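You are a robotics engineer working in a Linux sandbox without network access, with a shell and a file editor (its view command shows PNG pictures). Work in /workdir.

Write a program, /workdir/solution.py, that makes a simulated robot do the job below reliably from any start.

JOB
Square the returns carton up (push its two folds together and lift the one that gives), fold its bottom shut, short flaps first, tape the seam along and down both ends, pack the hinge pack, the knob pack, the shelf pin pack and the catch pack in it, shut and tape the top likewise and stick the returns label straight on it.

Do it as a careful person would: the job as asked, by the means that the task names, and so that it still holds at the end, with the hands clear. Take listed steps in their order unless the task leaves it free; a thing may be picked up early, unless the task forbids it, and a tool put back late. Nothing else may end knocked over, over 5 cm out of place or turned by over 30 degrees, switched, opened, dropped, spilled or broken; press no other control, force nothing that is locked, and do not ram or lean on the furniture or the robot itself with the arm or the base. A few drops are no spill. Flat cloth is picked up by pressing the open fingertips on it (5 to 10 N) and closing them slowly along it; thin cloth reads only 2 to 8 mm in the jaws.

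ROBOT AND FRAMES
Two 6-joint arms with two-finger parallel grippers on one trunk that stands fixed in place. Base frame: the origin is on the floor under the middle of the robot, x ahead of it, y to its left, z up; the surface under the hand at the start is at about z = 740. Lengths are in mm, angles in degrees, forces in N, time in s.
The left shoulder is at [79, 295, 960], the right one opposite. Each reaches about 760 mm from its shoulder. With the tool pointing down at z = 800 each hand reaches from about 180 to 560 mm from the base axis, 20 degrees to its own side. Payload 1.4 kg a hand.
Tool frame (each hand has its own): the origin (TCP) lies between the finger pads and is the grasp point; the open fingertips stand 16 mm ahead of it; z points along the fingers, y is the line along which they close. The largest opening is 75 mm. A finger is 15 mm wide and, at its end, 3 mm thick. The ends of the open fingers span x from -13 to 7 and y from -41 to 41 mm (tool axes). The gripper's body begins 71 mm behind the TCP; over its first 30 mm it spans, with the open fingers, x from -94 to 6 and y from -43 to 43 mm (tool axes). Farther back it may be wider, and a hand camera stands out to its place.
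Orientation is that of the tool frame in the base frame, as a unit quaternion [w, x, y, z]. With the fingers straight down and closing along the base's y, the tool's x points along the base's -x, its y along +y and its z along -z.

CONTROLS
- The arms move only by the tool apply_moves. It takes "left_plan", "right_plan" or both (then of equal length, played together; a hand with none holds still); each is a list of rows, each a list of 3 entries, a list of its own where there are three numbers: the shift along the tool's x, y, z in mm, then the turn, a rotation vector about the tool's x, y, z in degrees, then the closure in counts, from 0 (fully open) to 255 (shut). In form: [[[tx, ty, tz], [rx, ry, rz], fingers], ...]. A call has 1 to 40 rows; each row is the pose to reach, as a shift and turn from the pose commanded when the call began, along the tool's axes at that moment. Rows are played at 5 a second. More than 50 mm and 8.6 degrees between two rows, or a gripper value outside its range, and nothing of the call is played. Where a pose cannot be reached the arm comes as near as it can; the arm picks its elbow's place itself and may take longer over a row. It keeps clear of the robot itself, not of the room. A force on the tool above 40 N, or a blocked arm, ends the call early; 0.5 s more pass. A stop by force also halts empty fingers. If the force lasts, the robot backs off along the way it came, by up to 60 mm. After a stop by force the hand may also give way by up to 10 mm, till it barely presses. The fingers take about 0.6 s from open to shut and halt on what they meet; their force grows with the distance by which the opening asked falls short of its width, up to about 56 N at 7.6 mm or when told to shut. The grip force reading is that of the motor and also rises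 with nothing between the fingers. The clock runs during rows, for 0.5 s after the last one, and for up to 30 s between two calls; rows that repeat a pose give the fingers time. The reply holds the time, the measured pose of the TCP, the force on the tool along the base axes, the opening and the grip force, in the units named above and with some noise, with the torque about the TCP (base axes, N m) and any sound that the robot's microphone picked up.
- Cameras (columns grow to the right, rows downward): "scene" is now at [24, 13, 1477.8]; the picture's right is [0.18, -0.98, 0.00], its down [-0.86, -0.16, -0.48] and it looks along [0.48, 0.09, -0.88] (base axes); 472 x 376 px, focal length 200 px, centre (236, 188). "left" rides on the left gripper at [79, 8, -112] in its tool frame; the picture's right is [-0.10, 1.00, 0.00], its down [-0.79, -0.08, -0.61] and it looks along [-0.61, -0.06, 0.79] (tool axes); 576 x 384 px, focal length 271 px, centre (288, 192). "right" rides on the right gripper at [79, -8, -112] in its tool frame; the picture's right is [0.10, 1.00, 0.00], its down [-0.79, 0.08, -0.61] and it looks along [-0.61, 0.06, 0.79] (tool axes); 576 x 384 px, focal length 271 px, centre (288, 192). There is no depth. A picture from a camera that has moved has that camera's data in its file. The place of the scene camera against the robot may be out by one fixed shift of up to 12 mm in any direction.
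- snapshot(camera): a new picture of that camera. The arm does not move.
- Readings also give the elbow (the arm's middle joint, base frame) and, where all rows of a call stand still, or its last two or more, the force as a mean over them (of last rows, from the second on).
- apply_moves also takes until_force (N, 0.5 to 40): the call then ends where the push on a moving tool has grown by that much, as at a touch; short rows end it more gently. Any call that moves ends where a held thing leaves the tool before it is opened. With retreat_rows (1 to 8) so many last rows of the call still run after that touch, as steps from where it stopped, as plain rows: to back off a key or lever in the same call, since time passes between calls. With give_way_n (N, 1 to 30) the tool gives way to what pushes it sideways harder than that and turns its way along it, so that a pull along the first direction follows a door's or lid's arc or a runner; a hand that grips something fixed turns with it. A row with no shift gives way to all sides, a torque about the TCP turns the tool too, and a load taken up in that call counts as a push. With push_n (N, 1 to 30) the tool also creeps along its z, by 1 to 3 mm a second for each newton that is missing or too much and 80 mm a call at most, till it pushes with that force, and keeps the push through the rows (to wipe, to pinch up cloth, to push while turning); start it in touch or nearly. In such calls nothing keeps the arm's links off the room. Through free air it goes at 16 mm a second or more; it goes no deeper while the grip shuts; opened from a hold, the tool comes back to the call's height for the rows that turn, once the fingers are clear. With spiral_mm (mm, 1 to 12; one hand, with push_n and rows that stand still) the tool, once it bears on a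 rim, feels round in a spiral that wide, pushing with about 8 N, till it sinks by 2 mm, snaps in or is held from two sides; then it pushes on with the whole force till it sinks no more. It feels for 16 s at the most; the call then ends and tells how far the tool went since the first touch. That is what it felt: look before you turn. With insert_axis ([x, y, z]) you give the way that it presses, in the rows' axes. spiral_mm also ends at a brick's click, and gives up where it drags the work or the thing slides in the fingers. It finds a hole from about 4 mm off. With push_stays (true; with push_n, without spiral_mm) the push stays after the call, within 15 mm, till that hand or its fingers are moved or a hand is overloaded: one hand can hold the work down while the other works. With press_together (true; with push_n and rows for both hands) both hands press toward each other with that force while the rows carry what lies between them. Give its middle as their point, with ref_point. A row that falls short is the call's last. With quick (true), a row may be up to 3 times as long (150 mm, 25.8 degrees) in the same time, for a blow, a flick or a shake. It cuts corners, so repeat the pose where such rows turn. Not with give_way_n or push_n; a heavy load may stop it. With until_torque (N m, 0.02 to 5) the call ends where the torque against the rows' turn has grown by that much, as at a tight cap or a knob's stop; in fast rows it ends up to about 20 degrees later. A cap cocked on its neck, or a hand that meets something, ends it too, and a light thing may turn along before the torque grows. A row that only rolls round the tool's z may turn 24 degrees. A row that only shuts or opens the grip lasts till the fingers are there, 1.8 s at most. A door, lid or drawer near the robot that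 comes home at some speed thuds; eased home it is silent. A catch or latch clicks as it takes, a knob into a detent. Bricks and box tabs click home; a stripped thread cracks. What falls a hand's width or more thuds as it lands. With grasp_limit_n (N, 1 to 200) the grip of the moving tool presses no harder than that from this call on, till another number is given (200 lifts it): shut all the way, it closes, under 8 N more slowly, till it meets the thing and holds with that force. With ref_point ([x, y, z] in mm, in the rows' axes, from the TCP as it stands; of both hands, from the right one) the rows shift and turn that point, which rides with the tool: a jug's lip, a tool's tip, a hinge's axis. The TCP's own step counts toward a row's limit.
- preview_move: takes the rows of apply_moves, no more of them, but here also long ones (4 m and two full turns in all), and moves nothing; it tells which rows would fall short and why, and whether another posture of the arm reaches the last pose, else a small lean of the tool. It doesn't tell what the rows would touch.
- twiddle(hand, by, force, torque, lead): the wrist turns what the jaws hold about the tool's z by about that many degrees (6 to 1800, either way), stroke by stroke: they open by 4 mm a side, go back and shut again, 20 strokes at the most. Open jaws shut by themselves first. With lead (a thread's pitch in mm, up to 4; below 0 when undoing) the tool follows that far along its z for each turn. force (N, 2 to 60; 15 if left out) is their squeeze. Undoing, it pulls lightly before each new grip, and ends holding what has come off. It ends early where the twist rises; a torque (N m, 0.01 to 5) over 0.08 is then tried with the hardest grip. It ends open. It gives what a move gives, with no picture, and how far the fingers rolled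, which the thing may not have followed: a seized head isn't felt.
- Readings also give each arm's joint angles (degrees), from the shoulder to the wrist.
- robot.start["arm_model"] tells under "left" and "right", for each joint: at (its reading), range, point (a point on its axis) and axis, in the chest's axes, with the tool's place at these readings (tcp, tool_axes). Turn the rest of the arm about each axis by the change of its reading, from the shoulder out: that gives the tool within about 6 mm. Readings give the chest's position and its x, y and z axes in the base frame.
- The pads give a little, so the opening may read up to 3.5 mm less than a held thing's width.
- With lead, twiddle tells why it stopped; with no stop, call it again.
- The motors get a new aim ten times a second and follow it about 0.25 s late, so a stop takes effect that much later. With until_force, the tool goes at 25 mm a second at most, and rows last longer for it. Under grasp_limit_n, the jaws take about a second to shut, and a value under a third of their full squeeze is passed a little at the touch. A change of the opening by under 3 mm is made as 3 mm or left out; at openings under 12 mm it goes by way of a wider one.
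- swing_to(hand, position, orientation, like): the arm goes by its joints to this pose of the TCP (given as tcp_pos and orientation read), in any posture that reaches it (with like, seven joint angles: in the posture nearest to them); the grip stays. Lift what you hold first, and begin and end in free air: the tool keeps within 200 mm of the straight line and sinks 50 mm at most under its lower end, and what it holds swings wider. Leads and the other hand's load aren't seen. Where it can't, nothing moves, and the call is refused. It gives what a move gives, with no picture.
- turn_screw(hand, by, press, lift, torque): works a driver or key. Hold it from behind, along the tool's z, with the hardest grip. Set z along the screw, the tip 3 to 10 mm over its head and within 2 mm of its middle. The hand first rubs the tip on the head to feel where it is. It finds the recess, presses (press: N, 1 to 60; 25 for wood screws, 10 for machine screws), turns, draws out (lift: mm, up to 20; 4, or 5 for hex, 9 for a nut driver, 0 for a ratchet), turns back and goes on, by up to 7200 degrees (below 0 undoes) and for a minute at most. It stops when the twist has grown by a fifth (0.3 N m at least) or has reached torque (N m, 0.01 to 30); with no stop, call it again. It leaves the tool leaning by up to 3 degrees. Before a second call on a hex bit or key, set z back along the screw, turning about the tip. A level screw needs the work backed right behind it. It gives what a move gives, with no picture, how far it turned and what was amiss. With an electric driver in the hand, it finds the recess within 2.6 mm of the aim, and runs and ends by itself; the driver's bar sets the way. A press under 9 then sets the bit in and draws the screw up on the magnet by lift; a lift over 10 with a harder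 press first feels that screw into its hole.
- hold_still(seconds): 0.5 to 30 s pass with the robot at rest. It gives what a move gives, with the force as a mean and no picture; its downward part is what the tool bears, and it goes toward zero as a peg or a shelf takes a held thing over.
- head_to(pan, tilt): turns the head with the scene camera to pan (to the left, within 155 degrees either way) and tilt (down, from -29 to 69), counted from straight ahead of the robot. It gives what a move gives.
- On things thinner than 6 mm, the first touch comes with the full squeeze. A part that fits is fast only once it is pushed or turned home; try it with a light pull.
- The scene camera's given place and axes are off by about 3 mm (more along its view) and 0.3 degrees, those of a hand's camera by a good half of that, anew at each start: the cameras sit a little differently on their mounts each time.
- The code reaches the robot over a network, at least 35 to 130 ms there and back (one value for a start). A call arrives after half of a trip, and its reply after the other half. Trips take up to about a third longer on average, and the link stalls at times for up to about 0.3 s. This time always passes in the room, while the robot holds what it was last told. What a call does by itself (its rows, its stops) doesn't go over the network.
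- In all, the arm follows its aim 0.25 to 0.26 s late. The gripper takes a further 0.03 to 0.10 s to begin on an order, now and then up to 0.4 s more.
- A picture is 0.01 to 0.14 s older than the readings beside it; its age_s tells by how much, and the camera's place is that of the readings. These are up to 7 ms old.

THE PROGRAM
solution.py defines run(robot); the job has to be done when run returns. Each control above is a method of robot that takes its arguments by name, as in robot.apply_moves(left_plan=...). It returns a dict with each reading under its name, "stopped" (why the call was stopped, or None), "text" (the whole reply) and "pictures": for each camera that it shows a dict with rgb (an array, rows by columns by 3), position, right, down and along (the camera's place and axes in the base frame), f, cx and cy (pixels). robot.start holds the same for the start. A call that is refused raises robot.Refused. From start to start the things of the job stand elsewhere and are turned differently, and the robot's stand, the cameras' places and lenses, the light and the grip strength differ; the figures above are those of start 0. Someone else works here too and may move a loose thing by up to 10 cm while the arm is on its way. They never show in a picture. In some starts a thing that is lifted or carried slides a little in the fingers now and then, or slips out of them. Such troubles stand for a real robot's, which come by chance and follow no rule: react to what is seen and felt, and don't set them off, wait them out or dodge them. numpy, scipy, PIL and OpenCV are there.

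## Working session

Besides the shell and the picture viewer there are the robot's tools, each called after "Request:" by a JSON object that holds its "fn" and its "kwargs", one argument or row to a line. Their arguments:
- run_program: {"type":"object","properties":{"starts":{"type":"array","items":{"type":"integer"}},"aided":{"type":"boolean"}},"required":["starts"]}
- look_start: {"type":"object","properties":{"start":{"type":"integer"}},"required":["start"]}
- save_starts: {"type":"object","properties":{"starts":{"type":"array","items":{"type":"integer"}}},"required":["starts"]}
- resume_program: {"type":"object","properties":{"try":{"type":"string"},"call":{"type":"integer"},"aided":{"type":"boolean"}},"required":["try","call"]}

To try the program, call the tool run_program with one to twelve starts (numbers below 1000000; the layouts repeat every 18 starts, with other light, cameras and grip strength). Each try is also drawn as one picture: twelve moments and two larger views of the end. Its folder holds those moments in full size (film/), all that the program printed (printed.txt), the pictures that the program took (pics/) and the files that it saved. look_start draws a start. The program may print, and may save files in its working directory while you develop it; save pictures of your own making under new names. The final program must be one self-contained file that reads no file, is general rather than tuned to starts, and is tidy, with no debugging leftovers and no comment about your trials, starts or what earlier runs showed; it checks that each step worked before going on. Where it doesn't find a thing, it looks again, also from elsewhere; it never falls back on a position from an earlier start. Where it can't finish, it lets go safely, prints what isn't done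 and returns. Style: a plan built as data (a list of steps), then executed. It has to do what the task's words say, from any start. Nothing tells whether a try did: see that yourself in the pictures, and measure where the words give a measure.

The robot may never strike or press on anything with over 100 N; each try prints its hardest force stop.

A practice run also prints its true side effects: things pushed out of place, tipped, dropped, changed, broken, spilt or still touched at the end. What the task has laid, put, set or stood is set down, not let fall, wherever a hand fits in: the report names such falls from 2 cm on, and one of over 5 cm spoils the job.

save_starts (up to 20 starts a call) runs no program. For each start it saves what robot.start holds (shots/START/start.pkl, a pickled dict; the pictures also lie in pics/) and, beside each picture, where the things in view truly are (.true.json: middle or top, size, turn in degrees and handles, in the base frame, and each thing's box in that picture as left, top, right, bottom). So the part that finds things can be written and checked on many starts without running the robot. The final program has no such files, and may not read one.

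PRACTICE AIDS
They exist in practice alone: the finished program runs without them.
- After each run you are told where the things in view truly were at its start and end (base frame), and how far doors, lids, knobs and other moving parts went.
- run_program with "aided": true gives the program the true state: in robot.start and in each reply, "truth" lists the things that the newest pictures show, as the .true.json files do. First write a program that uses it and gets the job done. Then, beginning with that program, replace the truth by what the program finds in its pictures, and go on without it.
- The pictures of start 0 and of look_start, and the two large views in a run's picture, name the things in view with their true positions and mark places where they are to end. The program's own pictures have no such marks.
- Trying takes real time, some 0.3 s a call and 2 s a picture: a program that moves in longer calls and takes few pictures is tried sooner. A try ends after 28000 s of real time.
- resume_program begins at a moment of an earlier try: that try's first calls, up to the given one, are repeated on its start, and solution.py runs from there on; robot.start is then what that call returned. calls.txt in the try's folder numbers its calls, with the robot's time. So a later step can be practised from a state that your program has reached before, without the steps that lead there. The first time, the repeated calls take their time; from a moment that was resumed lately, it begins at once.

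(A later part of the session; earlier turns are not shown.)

```bash
cd /workdir; ls; wc -l src/*; cat mk; ls runs | tail -15
```

```text
bak
build
dev
dr
drall
lg
mk
pics
runs
shots
sm
solution.py
src
start0
sv
v
      0 src/__pycache__
    177 src/a_geo.py
    114 src/b_arm.py
    173 src/c_rig.py
    167 src/d_things.py
    188 src/e_plan.py
    180 src/f_see.py
    172 src/g_fit.py
    224 src/h_look.py
      3 src/head.txt
    830 src/i_steps.py
    101 src/j_run.py
   2329 total
#!/bin/bash
# mk RUN CALL FROM TO : solution.py that resumes
cat > /workdir/solution.py <<EOF
import sys; sys.path.insert(0,'/workdir/dev')
from dg import *
def run(robot):
    g=D(robot); L,R=g.hands; g.watching=${W:-False}; g.cheat=${C:-False}
    $( [ "$1" != "-" ] && echo "g.resume('$1',$2); L,R=g.hands" )
    ${PRE}
    steps(g,$3,$4)
    ${POST}
    away(g)
EOF
099_start28
099_start31
099_start34
100_start24
101_start24
102_start19
103_start20
104_start31
105_start24
106_start19
107_start19
108_start19
109_start19
110_start5
111_start5wc: src/__pycache__: Is a directory
```

```bash
cd /workdir; cat src/head.txt src/a_geo.py src/b_arm.py src/c_rig.py
```

```text
"""Squares the returns carton up, shuts and tapes its bottom, packs it, shuts and tapes its top, and labels it.

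The job is the list PLAN near the end of this file. Lengths are in mm, angles in degrees and forces in N."""
import contextlib
import copy
import functools
import itertools
import math
import re

import cv2
import numpy as np
from scipy import ndimage, optimize, spatial
from scipy.spatial.transform import Rotation

X, Y, Z = np.eye(3)
HANDS = ("left", "right")


class Failure(Exception):
    """A step did not work."""


class Moved(Failure):
    """A thing is not where the step was planned for."""


# ---------------------------------------------------------------- geometry

def vec(*a):
    return np.array(a, float)


def norm(v):
    return np.linalg.norm(v, axis=-1)


def unit(v):
    v = np.asarray(v, float)
    return v / norm(v)[..., None]


def sind(a):
    return np.sin(np.radians(a))


def cosd(a):
    return np.cos(np.radians(a))


def atan2d(y, x):
    return np.degrees(np.arctan2(y, x))


def wrap(a, period=360.0):
    return (a + period / 2) % period - period / 2


def heading(v):
    return atan2d(v[..., 1], v[..., 0])


def line(a, b, count):
    return np.linspace(np.array(a, float), np.array(b, float), count)


def grid(*ranges):
    """All combinations of the values, as one array for each range."""
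    return np.array(list(itertools.product(*ranges)), float).T


def rot(axis, deg):
    x, y, z = unit(axis)
    k = np.array([[0, -z, y], [z, 0, -x], [-y, x, 0]])
    a = np.radians(np.asarray(deg, float))[..., None, None]
    return np.eye(3) + np.sin(a) * k + (1 - np.cos(a)) * (k @ k)


def spin(R, v):
    return (R @ np.asarray(v, float)[..., None])[..., 0]


def rotvec(R):
    return np.degrees(Rotation.from_matrix(R).as_rotvec())


def from_rotvec(v):
    return Rotation.from_rotvec(np.radians(v)).as_matrix()


def axes(z, y):
    """The frame with this z axis whose y axis is nearest to y."""
    z = unit(z)
    x = unit(np.cross(y, z))
    return np.stack(np.broadcast_arrays(x, np.cross(z, x), z), axis=-1)


class Pose:
    """A rigid placement, or an array of them."""

    def __init__(self, p=(0, 0, 0), R=np.eye(3)):
        self.p, self.R = np.array(p, float), np.array(R, float)

    def __matmul__(self, other):
        if isinstance(other, Pose):
            return Pose(self @ other.p, self.R @ other.R)
        if self.R.ndim == 2:
            return np.asarray(other, float) @ self.R.T + self.p
        return spin(self.R, other) + self.p

    def __add__(self, shift):
        return Pose(self.p + shift, self.R)

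    def __sub__(self, shift):
        return Pose(self.p - shift, self.R)

    def __getitem__(self, index):
        shape = np.broadcast_shapes(self.p.shape[:-1], self.R.shape[:-2])
        return Pose(np.broadcast_to(self.p, shape + (3,))[index], np.broadcast_to(self.R, shape + (3, 3))[index])

    @property
    def yaw(self):
        return heading(self.R[..., 0])

    def inv(self):
        back = np.swapaxes(self.R, -1, -2)
        return Pose(-spin(back, self.p), back)

    def turned(self, axis, deg, about):
        R = rot(axis, deg)
        return Pose(about + spin(R, self.p - about), R @ self.R)

    def toward(self, other, part, point=(0, 0, 0)):
        """Part of the way to the other pose; the given point of the frame goes straight."""
        R = self.R @ from_rotvec(rotvec(self.R.T @ other.R) * part)
        return placed(point, (self @ point) * (1 - part) + (other @ point) * part, R)

    def distance(self, other):
        return norm(self.p - other.p), norm(rotvec(self.R.T @ other.R))


def placed(point, where, R):
    """The pose with orientation R that has its own point at where."""
    return Pose(np.asarray(where, float) - spin(R, point), R)


def level(x, y, z, yaw):
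    return Pose(np.stack(np.broadcast_arrays(x, y, z), axis=-1), rot(Z, yaw))


def dots(points):
    """The points as balls without a radius."""
    return np.concatenate([points, 0 * points[..., :1]], axis=-1)


def carried(pose, balls):
    """Balls (x, y, z, radius) that are given in the frame of the pose, or of each of many."""
    points = balls[:, :3] @ np.swapaxes(pose.R, -1, -2) + pose.p[..., None, :]
    return np.concatenate([points, np.broadcast_to(balls[:, 3:], points.shape[:-1] + (1,))], axis=-1)


class Block:
    """An oriented box. With more than four sides it looks like the cylinder along z that fits in it."""

    def __init__(self, pose, size, sides=4):
        self.pose, self.half, self.sides = pose, np.array(size, float) / 2, sides

    def at(self, frame):
        return Block(frame @ self.pose, 2 * self.half, self.sides)

    def gaps(self, balls):
        d = np.abs(self.pose.inv() @ balls[..., :3]) - self.half
        return norm(np.maximum(d, 0)) + np.minimum(d.max(axis=-1), 0) - balls[..., 3]

    def balls(self, spacing=25.0):
        """Points that fill the box, in the frame that its pose is given in."""
        return dots(self.pose @ grid(*[np.linspace(-h, h, 1 + math.ceil(2 * h / spacing)) for h in self.half]).T)


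DOWN = axes(-Z, Y)
from a_geo import *


# ---------------------------------------------------------------- the arms

TIP = vec(-1, 0, 16)


def finger_outline():
    """Points on the edges of one finger, whose pad lies in the plane y = 0."""
    levels = [(16, -8, 7, 3), (0, -25, 8, 7), (-20, -45, 9, 14), (-35, -66, 10, 22), (-48, -95, 10, 30),
              (-66, -95, 10, 30)]
    points = []
    for a, b in zip(levels, levels[1:]):
        for z, back, front, thick in line(a, b, 3)[:2]:
            for x in np.linspace(back, front, 2 + int((front - back) / 30)):
                points += [(x, 0, z, 0), (x, thick, z, 0)]
    return np.array(points)


FINGER = finger_outline()
GRIPPER = np.array([(x, y, -78, 8) for x in np.linspace(-86, -2, 5) for y in np.linspace(-37, 37, 4)]
                   + [(-44, 0, z, 30) for z in (-105, -125, -145, -166)] + [(-82, 0, -98, 14)]
                   + [(x, 0, -123, 5) for x in (0, 15, 30, 45, 60)], float)


class Arm:
    """Closed-form kinematics of one arm. Joint angles are in degrees; arrays of postures are allowed."""
    LOW = vec(-148, -88, 2, -88, 2, -118)
    HIGH = vec(173, 118, 175, 88, 178, 118)
    HUB, UPPER, FORE, CRANK, WRIST = 19.9, 264.1, 252.3, 13.82, 74.0
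    TOOL = vec(43.95, 0, 166.3)
    # Degrees for each N m: how far the motors give, and how far the links bend beyond the motors' readings.
    GIVE, FLEX = vec(0.29, 0.16, 0.2, 2.9, 3.8, 4.8), vec(0.05, 0.04, 0.07, 0.5, 0.8, 0.8)

    def __init__(self, hand):
        self.side = 1 if hand == "right" else -1
        self.base = Pose((60, -300 * self.side, 959.6))

    def joints(self, q):
        """Shoulder, elbow, wrist pitch joint and wrist centre."""
        out = rot(Z, self.side * q[..., 0])[..., 0]
        pitch = np.cumsum(q[..., 1:4], axis=-1) - (0, self.CRANK, 0)
        points = [out * self.HUB]
        for k, length in enumerate((self.UPPER, self.FORE, self.WRIST)):
            points.append(points[-1] + length * (out * sind(pitch[..., k, None]) + Z * cosd(pitch[..., k, None])))
        return [self.base @ point for point in points]

    def forward(self, q):
        s = self.side
        R = (self.base.R @ rot(Z, s * q[..., 0]) @ rot(Y, q[..., 1:4].sum(-1) - 180) @ rot(X, s * (90 - q[..., 4]))
             @ DOWN @ rot(Z, s * q[..., 5]))
        return Pose(self.joints(q)[3] + R @ self.TOOL, R)

    def inverse(self, pose):
        """Joint angles for the pose, and the degrees left to the nearest joint stop."""
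        s, pose = self.side, self.base.inv() @ pose
        w = pose.p - pose.R @ self.TOOL
        swing = heading(w)
        R = rot(Z, -swing) @ pose.R
        yaw = np.degrees(np.arcsin(np.clip(R[..., 1, 2], -1, 1)))
        pitch = atan2d(R[..., 0, 2], R[..., 2, 2]) % 360
        r = norm(w[..., :2]) - self.HUB - self.WRIST * sind(pitch)
        z = w[..., 2] - self.WRIST * cosd(pitch)
        c = (r * r + z * z - self.UPPER ** 2 - self.FORE ** 2) / (2 * self.UPPER * self.FORE)
        bend = np.degrees(np.arccos(np.clip(c, -1, 1)))
        upper = atan2d(r, z) - atan2d(self.FORE * sind(bend), self.UPPER + self.FORE * cosd(bend))
        elbow = bend + self.CRANK
        q = np.stack([s * swing, upper, elbow, pitch - upper - elbow, 90 - s * yaw,
                      s * atan2d(R[..., 1, 0], R[..., 1, 1])], axis=-1)
        return q, self.room(q) - 200 * np.maximum(0, c - 1)

    def room(self, q):
        return np.minimum(np.minimum(q - self.LOW, self.HIGH - q).min(axis=-1), q[..., 2] - self.CRANK - 15)

    def torques(self, q, points, forces):
        """The torque about each joint (columns) of each force at its point (rows)."""
        s = self.side
        shoulder, elbow, wrist, centre = self.joints(q)
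        swing = rot(Z, s * q[0])
        nod = swing @ rot(Y, q[1:4].sum() - 180)
        turns = np.array([s * Z, *[swing @ Y] * 3, -s * nod @ X, -s * nod @ rot(X, s * (90 - q[4])) @ Z])
        levers = np.array(points)[:, None] - (self.base.p, shoulder, elbow, wrist, centre, centre)
        return (np.cross(levers, np.array(forces)[:, None]) * turns).sum(axis=-1) / 1000

    def sag(self, q):
        """How far the links bend under their own weight."""
        points = *self.joints(q)[1:], self.forward(q) @ (-37, 0, -111)
        borne = np.arange(6) < vec(2, 3, 4, 6)[:, None]
        return self.FLEX * (self.torques(q, points, np.outer((-12, -9, -4, -9), Z)) * borne).sum(axis=0)

    def tool_outline(self, gap):
        finger = FINGER + (0, gap / 2, 0, 0)
        return np.vstack([finger, finger * (1, -1, 1, 1), GRIPPER, [(82, -8 * self.side, -120, 17)]])

    def parts(self, q, gap):
        """The arm and its fingers, as sets of balls whose hulls cover them."""
        finger = FINGER + (0, gap / 2, 0, 0)
        rack = np.array([(x, y, -56, 2) for x in (-90, 12) for y in (-gap / 2 - 33, gap / 2 + 33)])
        parts = [finger, finger * (1, -1, 1, 1), rack, *np.split(self.tool_outline(gap)[2 * len(finger):], (20, 25))]
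        return [carried(self.forward(q), part) for part in parts] + np.split(self.outline(q, finger[:0]), (4, 12))

    def outline(self, q, tool):
        """Balls that cover the arm's links, after those that ride with the tool."""
        shoulder, elbow, wrist, centre = self.joints(q)
        hinge = rot(Z, self.side * q[..., 0])[..., 1]
        back = np.cross(hinge, centre - wrist) / -self.WRIST
        crank = elbow + 0.2 * (wrist - elbow) + 0.24 * np.cross(wrist - elbow, hinge)
        points = np.concatenate([line(shoulder, elbow, 6)[2:], [crank], line(elbow, wrist, 8)[1:],
                                 line(wrist + 30 * back, centre + 65 * back, 3), [centre + 35 * back]])
        points = np.moveaxis(points, 0, -2)
        radii = np.broadcast_to(np.r_[[45] * 4, 59, np.linspace(72, 45, 7), [34] * 3, 30], points.shape[:-1])
        links = np.concatenate([points, radii[..., None]], axis=-1)
        return np.concatenate([carried(self.forward(q), tool), links], axis=-2)
from b_arm import *


# ---------------------------------------------------------------- moving the hands

class Way:
    """A waypoint: tool pose, finger gap, and a force to exert at a point of the tool."""

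    def __init__(self, pose=None, gap=None, push=(0, 0, 0), at=(0, 0, 0)):
        self.pose, self.gap = pose, gap
        self.push, self.at = np.array(push, float), np.array(at, float)

    def within(self, frame):
        return Way(frame @ self.pose, self.gap, frame.R @ self.push, self.at)


class Hand:
    """One arm's readings and command, and what it holds. arm is the true one, nominal is what the readings assume."""
    adrift = False

    def __init__(self, name, reading):
        self.name = name
        self.arm, self.nominal = Arm(name), Arm(name)
        self.arm.base = self.nominal.base.turned(Y, -0.9, vec(0, 0, 960)) - 1.2 * Z
        self.offset = np.zeros(6)
        self.let_go()
        self.update(reading)
        self.sent = self.nominal.forward(self.q)
        self.aim = Way(self.sent, self.gap)
        self.aim.pose = self.pose()

    def hold(self, thing, grip):
        """Notes that the thing rides with the tool, whose pose in the thing's frame is grip."""
        self.thing, self.grip, self.held = thing, grip, thing.at(grip.inv()).balls()
        self.weight, self.weight_at = thing.weight, grip.inv() @ thing.balance

    def let_go(self):
        self.thing, self.held, self.weight, self.weight_at = None, np.zeros((0, 4)), 0.0, np.zeros(3)

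    def update(self, reading):
        self.q = np.delete(np.array(reading[self.name + "_joint angles"], float), 2)
        self.gap = reading[self.name + "_finger_gap"]
        self.squeeze = reading[self.name + "_finger_force"]
        self.force = np.array(reading[self.name + "_contact_force"], float)

    def load(self, q, way):
        """The joint torques that it takes to carry the held thing and to push as the waypoint says."""
        return self.arm.torques(q, way.pose @ (way.at, self.weight_at), (way.push, Z * self.weight)).sum(axis=0)

    def posture(self):
        """The links' true angles."""
        q = self.q + self.offset
        return q + self.arm.sag(q) - Arm.FLEX * self.load(q, self.aim)

    def pose(self):
        return self.arm.forward(self.posture())

    def tool(self, gap=None, touching=False):
        """Balls round the tool and its load. For work by touch, the fingertips may come closer."""
        balls = self.arm.tool_outline(self.gap if gap is None else gap)
        if touching:
            balls[:, 3] -= np.maximum(0, 16 - 0.3 * (TIP[2] - balls[:, 2]))
        return np.vstack([balls, self.held])

    def outline(self, pose=None, gap=None):
        q = self.posture() if pose is None else self.arm.inverse(pose)[0]
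        return self.arm.outline(q, self.tool(gap))

    def command(self, way):
        """The pose that the motors have to aim at for the waypoint, with the push and the load's sag."""
        q = self.arm.inverse(way.pose)[0]
        aim = q - self.offset - self.arm.sag(q) + (Arm.GIVE + Arm.FLEX) * self.load(q, way)
        return self.nominal.forward(np.clip(aim, Arm.LOW + 0.5, Arm.HIGH - 0.5))


class Rig:
    """Moves the hands through true poses, allowing for joint offsets and soft joints."""

    def __init__(self, robot):
        self.robot = robot
        self.reading = robot.start
        self.left, self.right = self.hands = [Hand(name, robot.start) for name in HANDS]
        self.lenses = {camera: np.zeros(6) for camera in HANDS + ("scene",)}
        self.tints = {camera: np.zeros(3) for camera in self.lenses}

    def take(self, reading):
        self.reading = reading
        for hand in self.hands:
            hand.update(reading)
            if hand.thing:
                hand.thing.pose = hand.pose() @ hand.grip.inv()
        return reading

    def other(self, hand):
        return self.right if hand is self.left else self.left

    def go(self, hand, *ways, **options):
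        self.move({hand: ways}, **options)

    def move(self, paths, step=30.0, turn=7.0, rest=0, **options):
        """Plays one list of waypoints for each hand given, all equally long."""
        last = {hand: hand.aim for hand in paths}
        rows = {hand: [] for hand in paths}
        for stage in zip(*paths.values()):
            goal, count = {}, 1
            for hand, way in zip(paths, stage):
                a, way = last[hand], way if isinstance(way, Way) else Way(way)
                at = way.at if way.at.any() or not a.push.any() else a.at
                goal[hand] = b = Way(a.pose if way.pose is None else way.pose,
                                     a.gap if way.gap is None else way.gap, way.push, at)
                shift, angle = a.pose.distance(b.pose)
                shift = max(shift, norm(a.pose @ at - b.pose @ at)) + 2.5 * norm(b.push - a.push)
                count = max(count, math.ceil(shift / step - 1e-6), math.ceil(angle / turn - 1e-6))
            for hand in paths:
                a, b = last[hand], goal[hand]
                rows[hand] += [Way(a.pose.toward(b.pose, part, b.at), b.gap, a.push + (b.push - a.push) * part, b.at)
                               for part in np.arange(1, count + 1) / count]
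            last = goal
        self.play({hand: ways + ways[-1:] * rest for hand, ways in rows.items()}, options)

    def play(self, rows, options):
        queue, before = [], {hand: hand.sent for hand in rows}
        for ways in zip(*rows.values()):
            poses = {hand: hand.command(way) for hand, way in zip(rows, ways)}
            sizes = [before[hand].distance(poses[hand]) for hand in rows]
            count = max(1, max(math.ceil(max(shift / 48, angle / 8.3)) for shift, angle in sizes))
            queue += [{hand: (before[hand].toward(poses[hand], k / count), way) for hand, way in zip(rows, ways)}
                      for k in range(1, count + 1)]
            before = poses
        while queue:
            count = 1
            while count < min(40, len(queue)) and all(
                    hand.sent.distance(queue[count][hand][0])[1] < 160 for hand in rows):
                count += 1
            part, queue = queue[:count], queue[count:]
            plans = {}
            for hand in rows:
                steps = [(hand.sent.inv() @ row[hand][0], row[hand][1].gap) for row in part]
                plans[hand.name + "_plan"] = [[pose.p.tolist(), rotvec(pose.R).tolist(), 255 * max(0, 1 - gap / 75)]
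                                              for pose, gap in steps]
            self.take(self.robot.apply_moves(**plans, **options))
            short = re.search(r"out of reach.*?row (\d+).*?short by ([\d.]+) mm and ([\d.]+)", self.reading["text"])
            if self.reading["stopped"] or short:
                self.halted(part)
                if self.reading["stopped"] or max(float(short[2]), float(short[3])) > 8:
                    raise Failure("a move was cut short: " + (self.reading["stopped"] or "out of reach"))
                return self.play({hand: [row[hand][1] for row in part[int(short[1]):] + queue] for hand in rows}, options)
            for hand in rows:
                hand.sent, hand.aim = part[-1][hand]

    def halted(self, rows):
        """After a stop the command is the measured pose, or lies on the path as far as the tool got."""
        text = self.reading["stopped"] or re.search(".*out of reach.*", self.reading["text"])[0]
        found = re.search(r"row (\d+)", text)
        rows = rows[:int(found.group(1))] if found else rows
        for hand in rows[0]:
            now = hand.nominal.forward(hand.q)
            path = [(hand.sent, hand.aim)] + [row[hand] for row in rows]
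            tries = [(a[0].toward(b[0], part), a[1], b[1], part)
                     for a, b in list(zip(path, path[1:]))[-6:] for part in np.linspace(0, 1, 11)]
            sent, a, b, part = min(tries, key=lambda t: np.dot(t[0].distance(now), (1, 2)))
            hand.sent, hand.aim = sent, Way(a.pose.toward(b.pose, part), b.gap, b.push, b.at)
            if "now the measured" in text or f"{hand.name} hand out of reach" in text:
                hand.sent, hand.aim = now, Way(hand.pose(), b.gap)
            hand.adrift = True

    def anchor(self, hand):
        """Gives the hand's command anew, as a place, since a halt leaves it known only roughly."""
        with contextlib.suppress(self.robot.Refused):
            self.take(self.robot.swing_to(hand=hand.name, position=hand.sent.p.tolist(),
                                          orientation=np.roll(Rotation.from_matrix(hand.sent.R).as_quat(), 1).tolist(),
                                          like=list(self.reading[hand.name + "_joint angles"])))
            hand.adrift = False
```

```bash
cd /workdir; cat src/d_things.py src/e_plan.py
```

```text
from c_rig import *


# ---------------------------------------------------------------- the things of the job

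TABLE = 740.0
TRUNK = [Block(Pose((30, 0, 885)), (240, 810, 30)), Block(Pose((15, 5, 1200)), (40, 40, 640))]


def box(middle, size, sides=4):
    return Block(Pose(middle), size, sides)


class Thing:
    """Something on the table. In its own frame, the blocks parts cover it, and the edges of the blocks shown are
    those that pictures show. It has its colour about its point mark, and its looks may be turned by up to turn."""
    parts = shown = colour = None
    mark, turn, weight, balance = np.zeros(3), 180, 0.0, np.zeros(3)
    spread, sure = (8, 8, 6), 0.68

    def __init__(self, name, pose):
        self.name, self.pose = name, pose

    def at(self, pose):
        twin = copy.copy(self)
        twin.pose = pose
        return twin

    def changed(self, x):
        return self.at(self.pose.turned(Z, x[2], self.pose.p) + (x[0], x[1], 0))

    def variants(self):
        """The ways in which it may lie after a fall."""
        return [self]

    def blocks(self):
        return [block.at(self.pose) for block in self.parts]

    def looks(self):
        return [block.at(self.pose) for block in self.shown] if self.shown else self.blocks()

    def balls(self, spacing=25.0):
        return np.vstack([block.balls(spacing) for block in self.blocks()])


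class Table(Thing):
    """The table, and the wall along its left edge."""
    parts = [box((0, 0, -50), (900, 2000, 100)), box((0, 720, 300), (1400, 100, 1200))]
    shown, turn, sure = [box((0, 0, -12), (700, 1300, 24))], 3, 0.5


class Leaflet(Thing):
    shown = [Block(Pose((0, -20, 2), rot(X, -30)), (420, 3, 300))]
    parts = shown + [box((0, 30, 0), (420, 60, 130))]
    colour, turn = (0.28, -0.19, -0.23), 45


class Feeder(Thing):
    LABEL = box((0, -26.5, 38), (76, 114, 0.4))
    parts = [box((0, 3.5, -0.5), (119, 107, 73)), LABEL]
    colour = (-0.47, -0.25, -0.32)


class Pack(Thing):
    turn, squeeze = 90, 22

    def __init__(self, name, size, colour):
        super().__init__(name, Pose(Z * (TABLE + size[2] / 2)))
        self.size, self.width, self.colour, self.parts = vec(*size), size[1], colour, [box((0, 0, 0), size)]

    def variants(self):
        length, width, height = sorted(self.size, reverse=True)
        packs = [Pack(self.name, size, self.colour)
                 for size in ((length, width, height), (length, height, width), (width, height, length))]
        return [pack.at(level(*self.pose.p[:2], pack.pose.p[2], self.pose.yaw)) for pack in packs]


class Label(Thing):
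    """Its origin is where it is held. As an obstacle it is as thick as its free end may droop."""
    parts, shown, width = [box((0, 43, -25), (76, 114, 50))], [box((0, 43, 0), (76, 114, 0.4))], 0
    colour, mark, sure = (0.4, -0.21, -0.26), vec(0, 43, 0), 0.5


class Gun(Thing):
    """x runs from the handle to the roller, and z is up while the gun lies on its side plate."""
    ROLLER = vec(141, -50.5, 0)
    weight, balance, width, squeeze = 5.0, vec(10, -5, 0), 22, 200
    parts = [box((-90, -18.5, 0), (129, 22, 34)), box((36, 9, 0), (109, 72, 58)), box((36, 9, 0), (72, 109, 58)),
             box((108, -22, 0), (36, 50, 58)), box((141, -45, 0), (24, 35, 58))]
    shown = [box((36.5, 9, 1.3), (107, 107, 47.5), 24), box((36.5, 9, 25.3), (72, 72, 0.4), 18),
             box((140.5, -51, 1.5), (24, 24, 51), 10), Block(Pose((-93.5, -18.5, 0), rot(Y, 90)), (33, 22, 121), 8)]
    colour, mark = (-0.1, 0.55, -0.21), vec(36, 9, 25)

    def variants(self):
        return [self.at(level(*self.pose.p[:2], TABLE + 29, self.pose.yaw) @ Pose(R=rot(X, roll))) for roll in (0, 180)]


class Carton(Thing):
    """x runs along the seam, z toward the upper end; the origin is midway between the walls.

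    lean is the angle by which it is out of square, with the wall at +y shifted toward +x.
    angles holds how far each flap (end, kind, side) is folded in; taped tells whether the upper ones are fixed."""
    FLAP, SPAN = 81.0, (150, 216)
    SHORT, LONG = 0, 1
    sure, taped = 0.56, False

    def __init__(self, name):
        super().__init__(name, Pose(Z * (TABLE + 6.5), rot(X, 90)))
        self.lean, self.guesses = 88.0, []
        self.angles = {key: 0.0 for key in itertools.product((1, -1), (self.SHORT, self.LONG), (1, -1))}

    @property
    def spread(self):
        return (8, 8, 5, 2, 12, 5, 5, 5, 5)[:3 if self.lean > 83 else 9 if self.lean < 25 else 5]

    def at(self, pose):
        twin = super().at(pose)
        twin.angles = dict(self.angles)
        return twin

    def changed(self, x):
        """After x, y and the turn may come changes of the height, the lean and the upper flaps' angles."""
        twin, (rise, lean, *flaps) = super().changed(x), np.r_[x[3:], np.zeros(9 - len(x))]
        twin.lean += lean
        lying, u = abs(self.pose.R[2, 1]), self.pose.R[:, 0]
        twin.pose += Z * rise + lying * 80 * (Z * (cosd(twin.lean) - cosd(self.lean)) + u * (sind(twin.lean) - sind(self.lean)))
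        for key, angle in zip(self.angles, [] if self.taped else flaps):
            twin.angles[key] += angle
        return twin

    def variants(self):
        return [self, *self.guesses]

    def sheared(self, lean):
        return self.changed(vec(0, 0, 0, 0, lean - self.lean))

    def folded(self, kind):
        """The lesser angle of a pair of flaps of the upper end."""
        return min(self.angles[1, kind, side] for side in (1, -1))

    def wall(self, kind, side):
        """A wall's frame: the origin is in its middle, x is the carton's z, z its outward normal."""
        slanted = rot(Z, -self.lean)
        out = side * (slanted @ X, Y)[kind]
        middle = side * (110 * X, slanted @ Y * 80)[kind] + 2 * out
        return self.pose @ Pose(middle, np.column_stack([Z, np.cross(out, Z), out]))

    def flap(self, end, kind, side, angle=None):
        """A flap's frame: the origin is mid-hinge, x runs out along it, z is its outward normal."""
        angle = self.angles[end, kind, side] if angle is None else angle
        return self.wall(kind, side) @ Pose(X * end * (49, 53)[kind], rot(Z, 90 - 90 * end) @ rot(Y, angle))

    def leaf(self, key, angle=None):
        return Block(self.flap(*key, angle) @ Pose(X * self.FLAP / 2), (self.FLAP, self.SPAN[key[1]], 4))

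    def fold(self, kind, angle, end=1):
        self.angles.update({(end, kind, side): angle for side in (1, -1)})

    def flip(self):
        """Counts the other end as the upper one."""
        self.pose, self.taped = self.pose @ Pose(R=rot(X, 180)), False
        self.angles = {(end, kind, side): self.angles[-end, kind, side * (1 - 2 * kind)] for end, kind, side in self.angles}

    def blocks(self, *without):
        walls = [Block(self.wall(kind, side), ((98, 164, 4), (106, 224, 4))[kind])
                 for kind in (self.SHORT, self.LONG) for side in (1, -1)]
        return walls + [self.leaf(key) for key in self.angles if key not in without]
from d_things import *


# ---------------------------------------------------------------- planning

FAR = 40.0


def attitudes():
    """Tool orientations all over the lower hemisphere and a little beyond."""
    ways = [(lean, swing, roll) for lean in range(0, 101, 10)
            for swing in np.linspace(0, 360, max(1, round(30 * sind(lean))), endpoint=False)
            for roll in range(0, 360, 15)]
    lean, swing, roll = np.array(ways).T
    return rot(Z, swing) @ rot(Y, -lean) @ rot(Z, roll - swing) @ DOWN


ATTITUDES = attitudes()


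def clearance(balls, blocks, others=None):
    """The least gap, up to FAR, between each set of balls and the blocks or other balls."""
    flat = balls.reshape(-1, 4)
    gaps = np.full(len(flat), FAR)
    *places, radii = flat.T.copy()
    low, high = places - (radii + FAR), places + (radii + FAR)

    def near(a, b):
        close = (high[2] > a[2]) & (low[2] < b[2])
        for k in (0, 1):
            close &= (high[k] > a[k]) & (low[k] < b[k])
        return np.flatnonzero(close)

    for block in blocks:
        reach = np.abs(block.pose.R) @ block.half
        some = near(block.pose.p - reach, block.pose.p + reach)
        if len(some):
            gaps[some] = np.minimum(gaps[some], block.gaps(flat[some]))
    sizes = np.digitize(others[:, 3], (3, 12, 20, 40, 52, 60, 65, 70)) if others is not None else ()
    for part in [others[sizes == size] for size in set(sizes)]:
        some = near((part[:, :3] - part[:, 3:]).min(axis=0), (part[:, :3] + part[:, 3:]).max(axis=0))
        distance, nearest = spatial.cKDTree(part[:, :3]).query(flat[some, :3], distance_upper_bound=FAR + 90)
        gaps[some] = np.minimum(gaps[some], distance - part[nearest % len(part), 3] - flat[some, 3])
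    return gaps.reshape(balls.shape[:-1]).min(axis=-1)


def strain(room, gap):
    """The cost of a posture that is short of joint room or of clearance."""
    return np.maximum(0, 18 - room) ** 2 / 8 + np.maximum(0, 16 - gap) ** 2 / 4 + 1e3 * ((room < 3) | (gap < 2))


class Stage:
    """Tool poses that would all do at one moment, with a cost for each and what is in the way then.

    The hand must also have room when it is moved by each of the shifts, and with a load that it has yet to take.
    It may come nearer by leeway where what is in the way gives."""

    def __init__(self, poses, cost, blocks, gap=0.0, others=None, shifts=(), load=np.zeros((0, 4)), leeway=0):
        self.poses, self.cost, self.blocks, self.gap, self.others = poses[:], cost, blocks, gap, others
        self.shifts, self.load, self.leeway = [np.zeros(3), *shifts], load, leeway

    def clearance(self, hand, q):
        tool = np.vstack([hand.tool(self.gap, touching=True), self.load])
        return self.leeway + np.concatenate([clearance(hand.arm.outline(q[k:k + 300], tool), self.blocks, self.others)
                                             for k in range(0, len(q), 300)])


def choose(hand, stages, keep=250, smooth=1.0):
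    """The best pose of each stage, such that the arm moves little between them, and the worst cost."""
    layers = []
    for stage in stages:
        q, room = map(np.array, zip(*[hand.arm.inverse(stage.poses + shift) for shift in stage.shifts]))
        cost = stage.cost + strain(room.min(axis=0), FAR)
        best = np.argsort(cost)[:keep * 3]
        cost = cost[best] + strain(90, np.min([stage.clearance(hand, shifted[best]) for shifted in q], axis=0))
        order = np.argsort(cost)[:keep]
        layers.append((best[order], q[0, best[order]], cost[order]))
    total, back = layers[0][2], []
    for (_, before, _), (_, q, cost) in zip(layers, layers[1:]):
        sums = total + smooth * ((q[:, None] - before) ** 2).sum(-1) / 100
        back.append(sums.argmin(axis=1))
        total = cost + sums.min(axis=1)
    picks = [total.argmin()]
    for links in reversed(back):
        picks.insert(0, links[picks[0]])
    return ([stage.poses[layer[0][k]] for stage, layer, k in zip(stages, layers, picks)],
            max(layer[2][k] for layer, k in zip(layers, picks)))


def rate(hand, stages, keep=2000):
    """For stages whose poses go together by their index, as with a grip that is kept: the cost of each index."""
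    postures = [[hand.arm.inverse(stage.poses + shift) for shift in stage.shifts] for stage in stages]
    rooms = [np.min([room for _, room in shifted], axis=0) for shifted in postures]
    cost = sum(stage.cost for stage in stages) + strain(np.min(rooms, axis=0), FAR)
    best, gaps = np.argsort(cost)[:np.clip((cost < 1e3).sum(), 1, keep)], np.zeros(len(cost))
    gaps[best] = np.min([stage.clearance(hand, q[best]) for stage, shifted in zip(stages, postures) for q, _ in shifted], axis=0)
    return cost + strain(90, gaps)


def route(hand, goal, tool, blocks, others):
    """Postures that lead from the hand's aim to the goal posture, clear of everything; None if none is found."""
    arm = hand.arm
    start = arm.inverse(hand.aim.pose)[0]
    ends = arm.outline(np.array([start, goal]), tool)
    slack = clearance(ends, blocks, others)
    if slack[1] < -8 or arm.room(goal) < 1:
        return None

    def length(a, b):
        return np.abs((a - b) * (1.5, 1.5, 1.2, 1, 1, 0.8)).max(axis=-1) + 0.1 * norm(a - b)

    def free(q, wanted):
        balls = arm.outline(q, tool)
        moved = norm(balls[:, None, :, :3] - ends[..., :3])[..., :len(tool)].mean(axis=-1)
        need = np.minimum(wanted, (slack - 1 + 0.15 * moved).min(axis=1))
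        return clearance(balls, blocks, others) >= need

    def joined(a, b, wanted):
        return free(line(a, b, 3 + int(length(a, b) / 4))[1:-1], wanted).all()

    rng = np.random.default_rng(0)
    for wanted, count in ((25, 150), (25, 500), (12, 500), (4, 500)):
        if joined(start, goal, wanted):
            return [goal]
        vias = start + (goal - start) * rng.uniform(0, 1, (count, 1))
        vias += (rng.normal(size=(count, 6)) * (20, 20, 25, 30, 25, 25) - (0, 18, 5, 0, 0, 0)) * rng.uniform(
            0.2, 1.3, (count, 1))
        shifted = [arm.inverse(arm.forward(end) + rng.normal(size=(count // 4, 3)) * 90)[0] for end in (start, goal)]
        vias = np.vstack([vias, *shifted])
        vias = vias[arm.room(vias) > 8]
        vias = vias[free(vias, wanted + 10)]
        outward, inward = [], []
        for via in vias[np.argsort(length(start, vias) + length(vias, goal))][:count // 4]:
            first, second = joined(start, via, wanted), joined(via, goal, wanted)
            if first and second:
                return [via, goal]
            outward += [via] * bool(first)
            inward += [via] * bool(second)
        pairs = sorted(itertools.product(outward, inward),
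                       key=lambda p: length(start, p[0]) + length(*p) + length(p[1], goal))
        for a, b in pairs[::1 + len(pairs) // 60]:
            if joined(a, b, wanted):
                return [a, b, goal]
    return None


class Bench(Rig):
    """The robot with what it knows of the things before it."""

    def __init__(self, robot):
        super().__init__(robot)
        self.things = []

    def blocks(self, *without):
        without += self.left.thing, self.right.thing
        return TRUNK + [block for thing in self.things if thing not in without for block in thing.blocks()]

    def plan(self, hand, stages, what, **options):
        poses, cost = choose(hand, stages, **options)
        if cost >= 1e3:
            raise Failure(f"the {hand.name} hand has no room to {what}")
        return poses

    def plan_grip(self, stages, what, hands=None):
        """The hand and its poses that suit all the stages best."""
        cost, hand = min(((rate(hand, stages), hand) for hand in hands or self.hands), key=lambda option: option[0].min())
        if cost.min() >= 1e3:
            raise Failure(f"no hand has room to {what}")
        return hand, [stage.poses[cost.argmin()] for stage in stages]

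    def travel(self, hand, pose, gap=None, rest=2, without=()):
        """Takes the hand to the pose through free air."""
        gap = hand.aim.gap if gap is None else gap
        tool = hand.tool(hand.gap if hand.thing else gap)
        postures = route(hand, hand.arm.inverse(pose)[0], tool, self.blocks(*without), self.other(hand).outline())
        if postures is None:
            raise Failure(f"no free way for the {hand.name} hand")
        ways, before = [], hand.arm.inverse(hand.aim.pose)[0]
        for q in postures:
            poses = hand.arm.forward(line(before, q, 60))
            steps = [poses[k].distance(poses[k + 1]) for k in range(59)]
            count = math.ceil(max(np.max(steps, axis=0) * 59 / (40, 8)) + 0.01)
            ways += [Way(hand.arm.forward(posture), gap) for posture in line(before, q, count + 1)[1:]]
            ways += ways[-1:] * (rest if q is postures[-1] else 1)
            before = q
        self.play({hand: ways}, {})
        if hand.adrift:
            self.anchor(hand)
```

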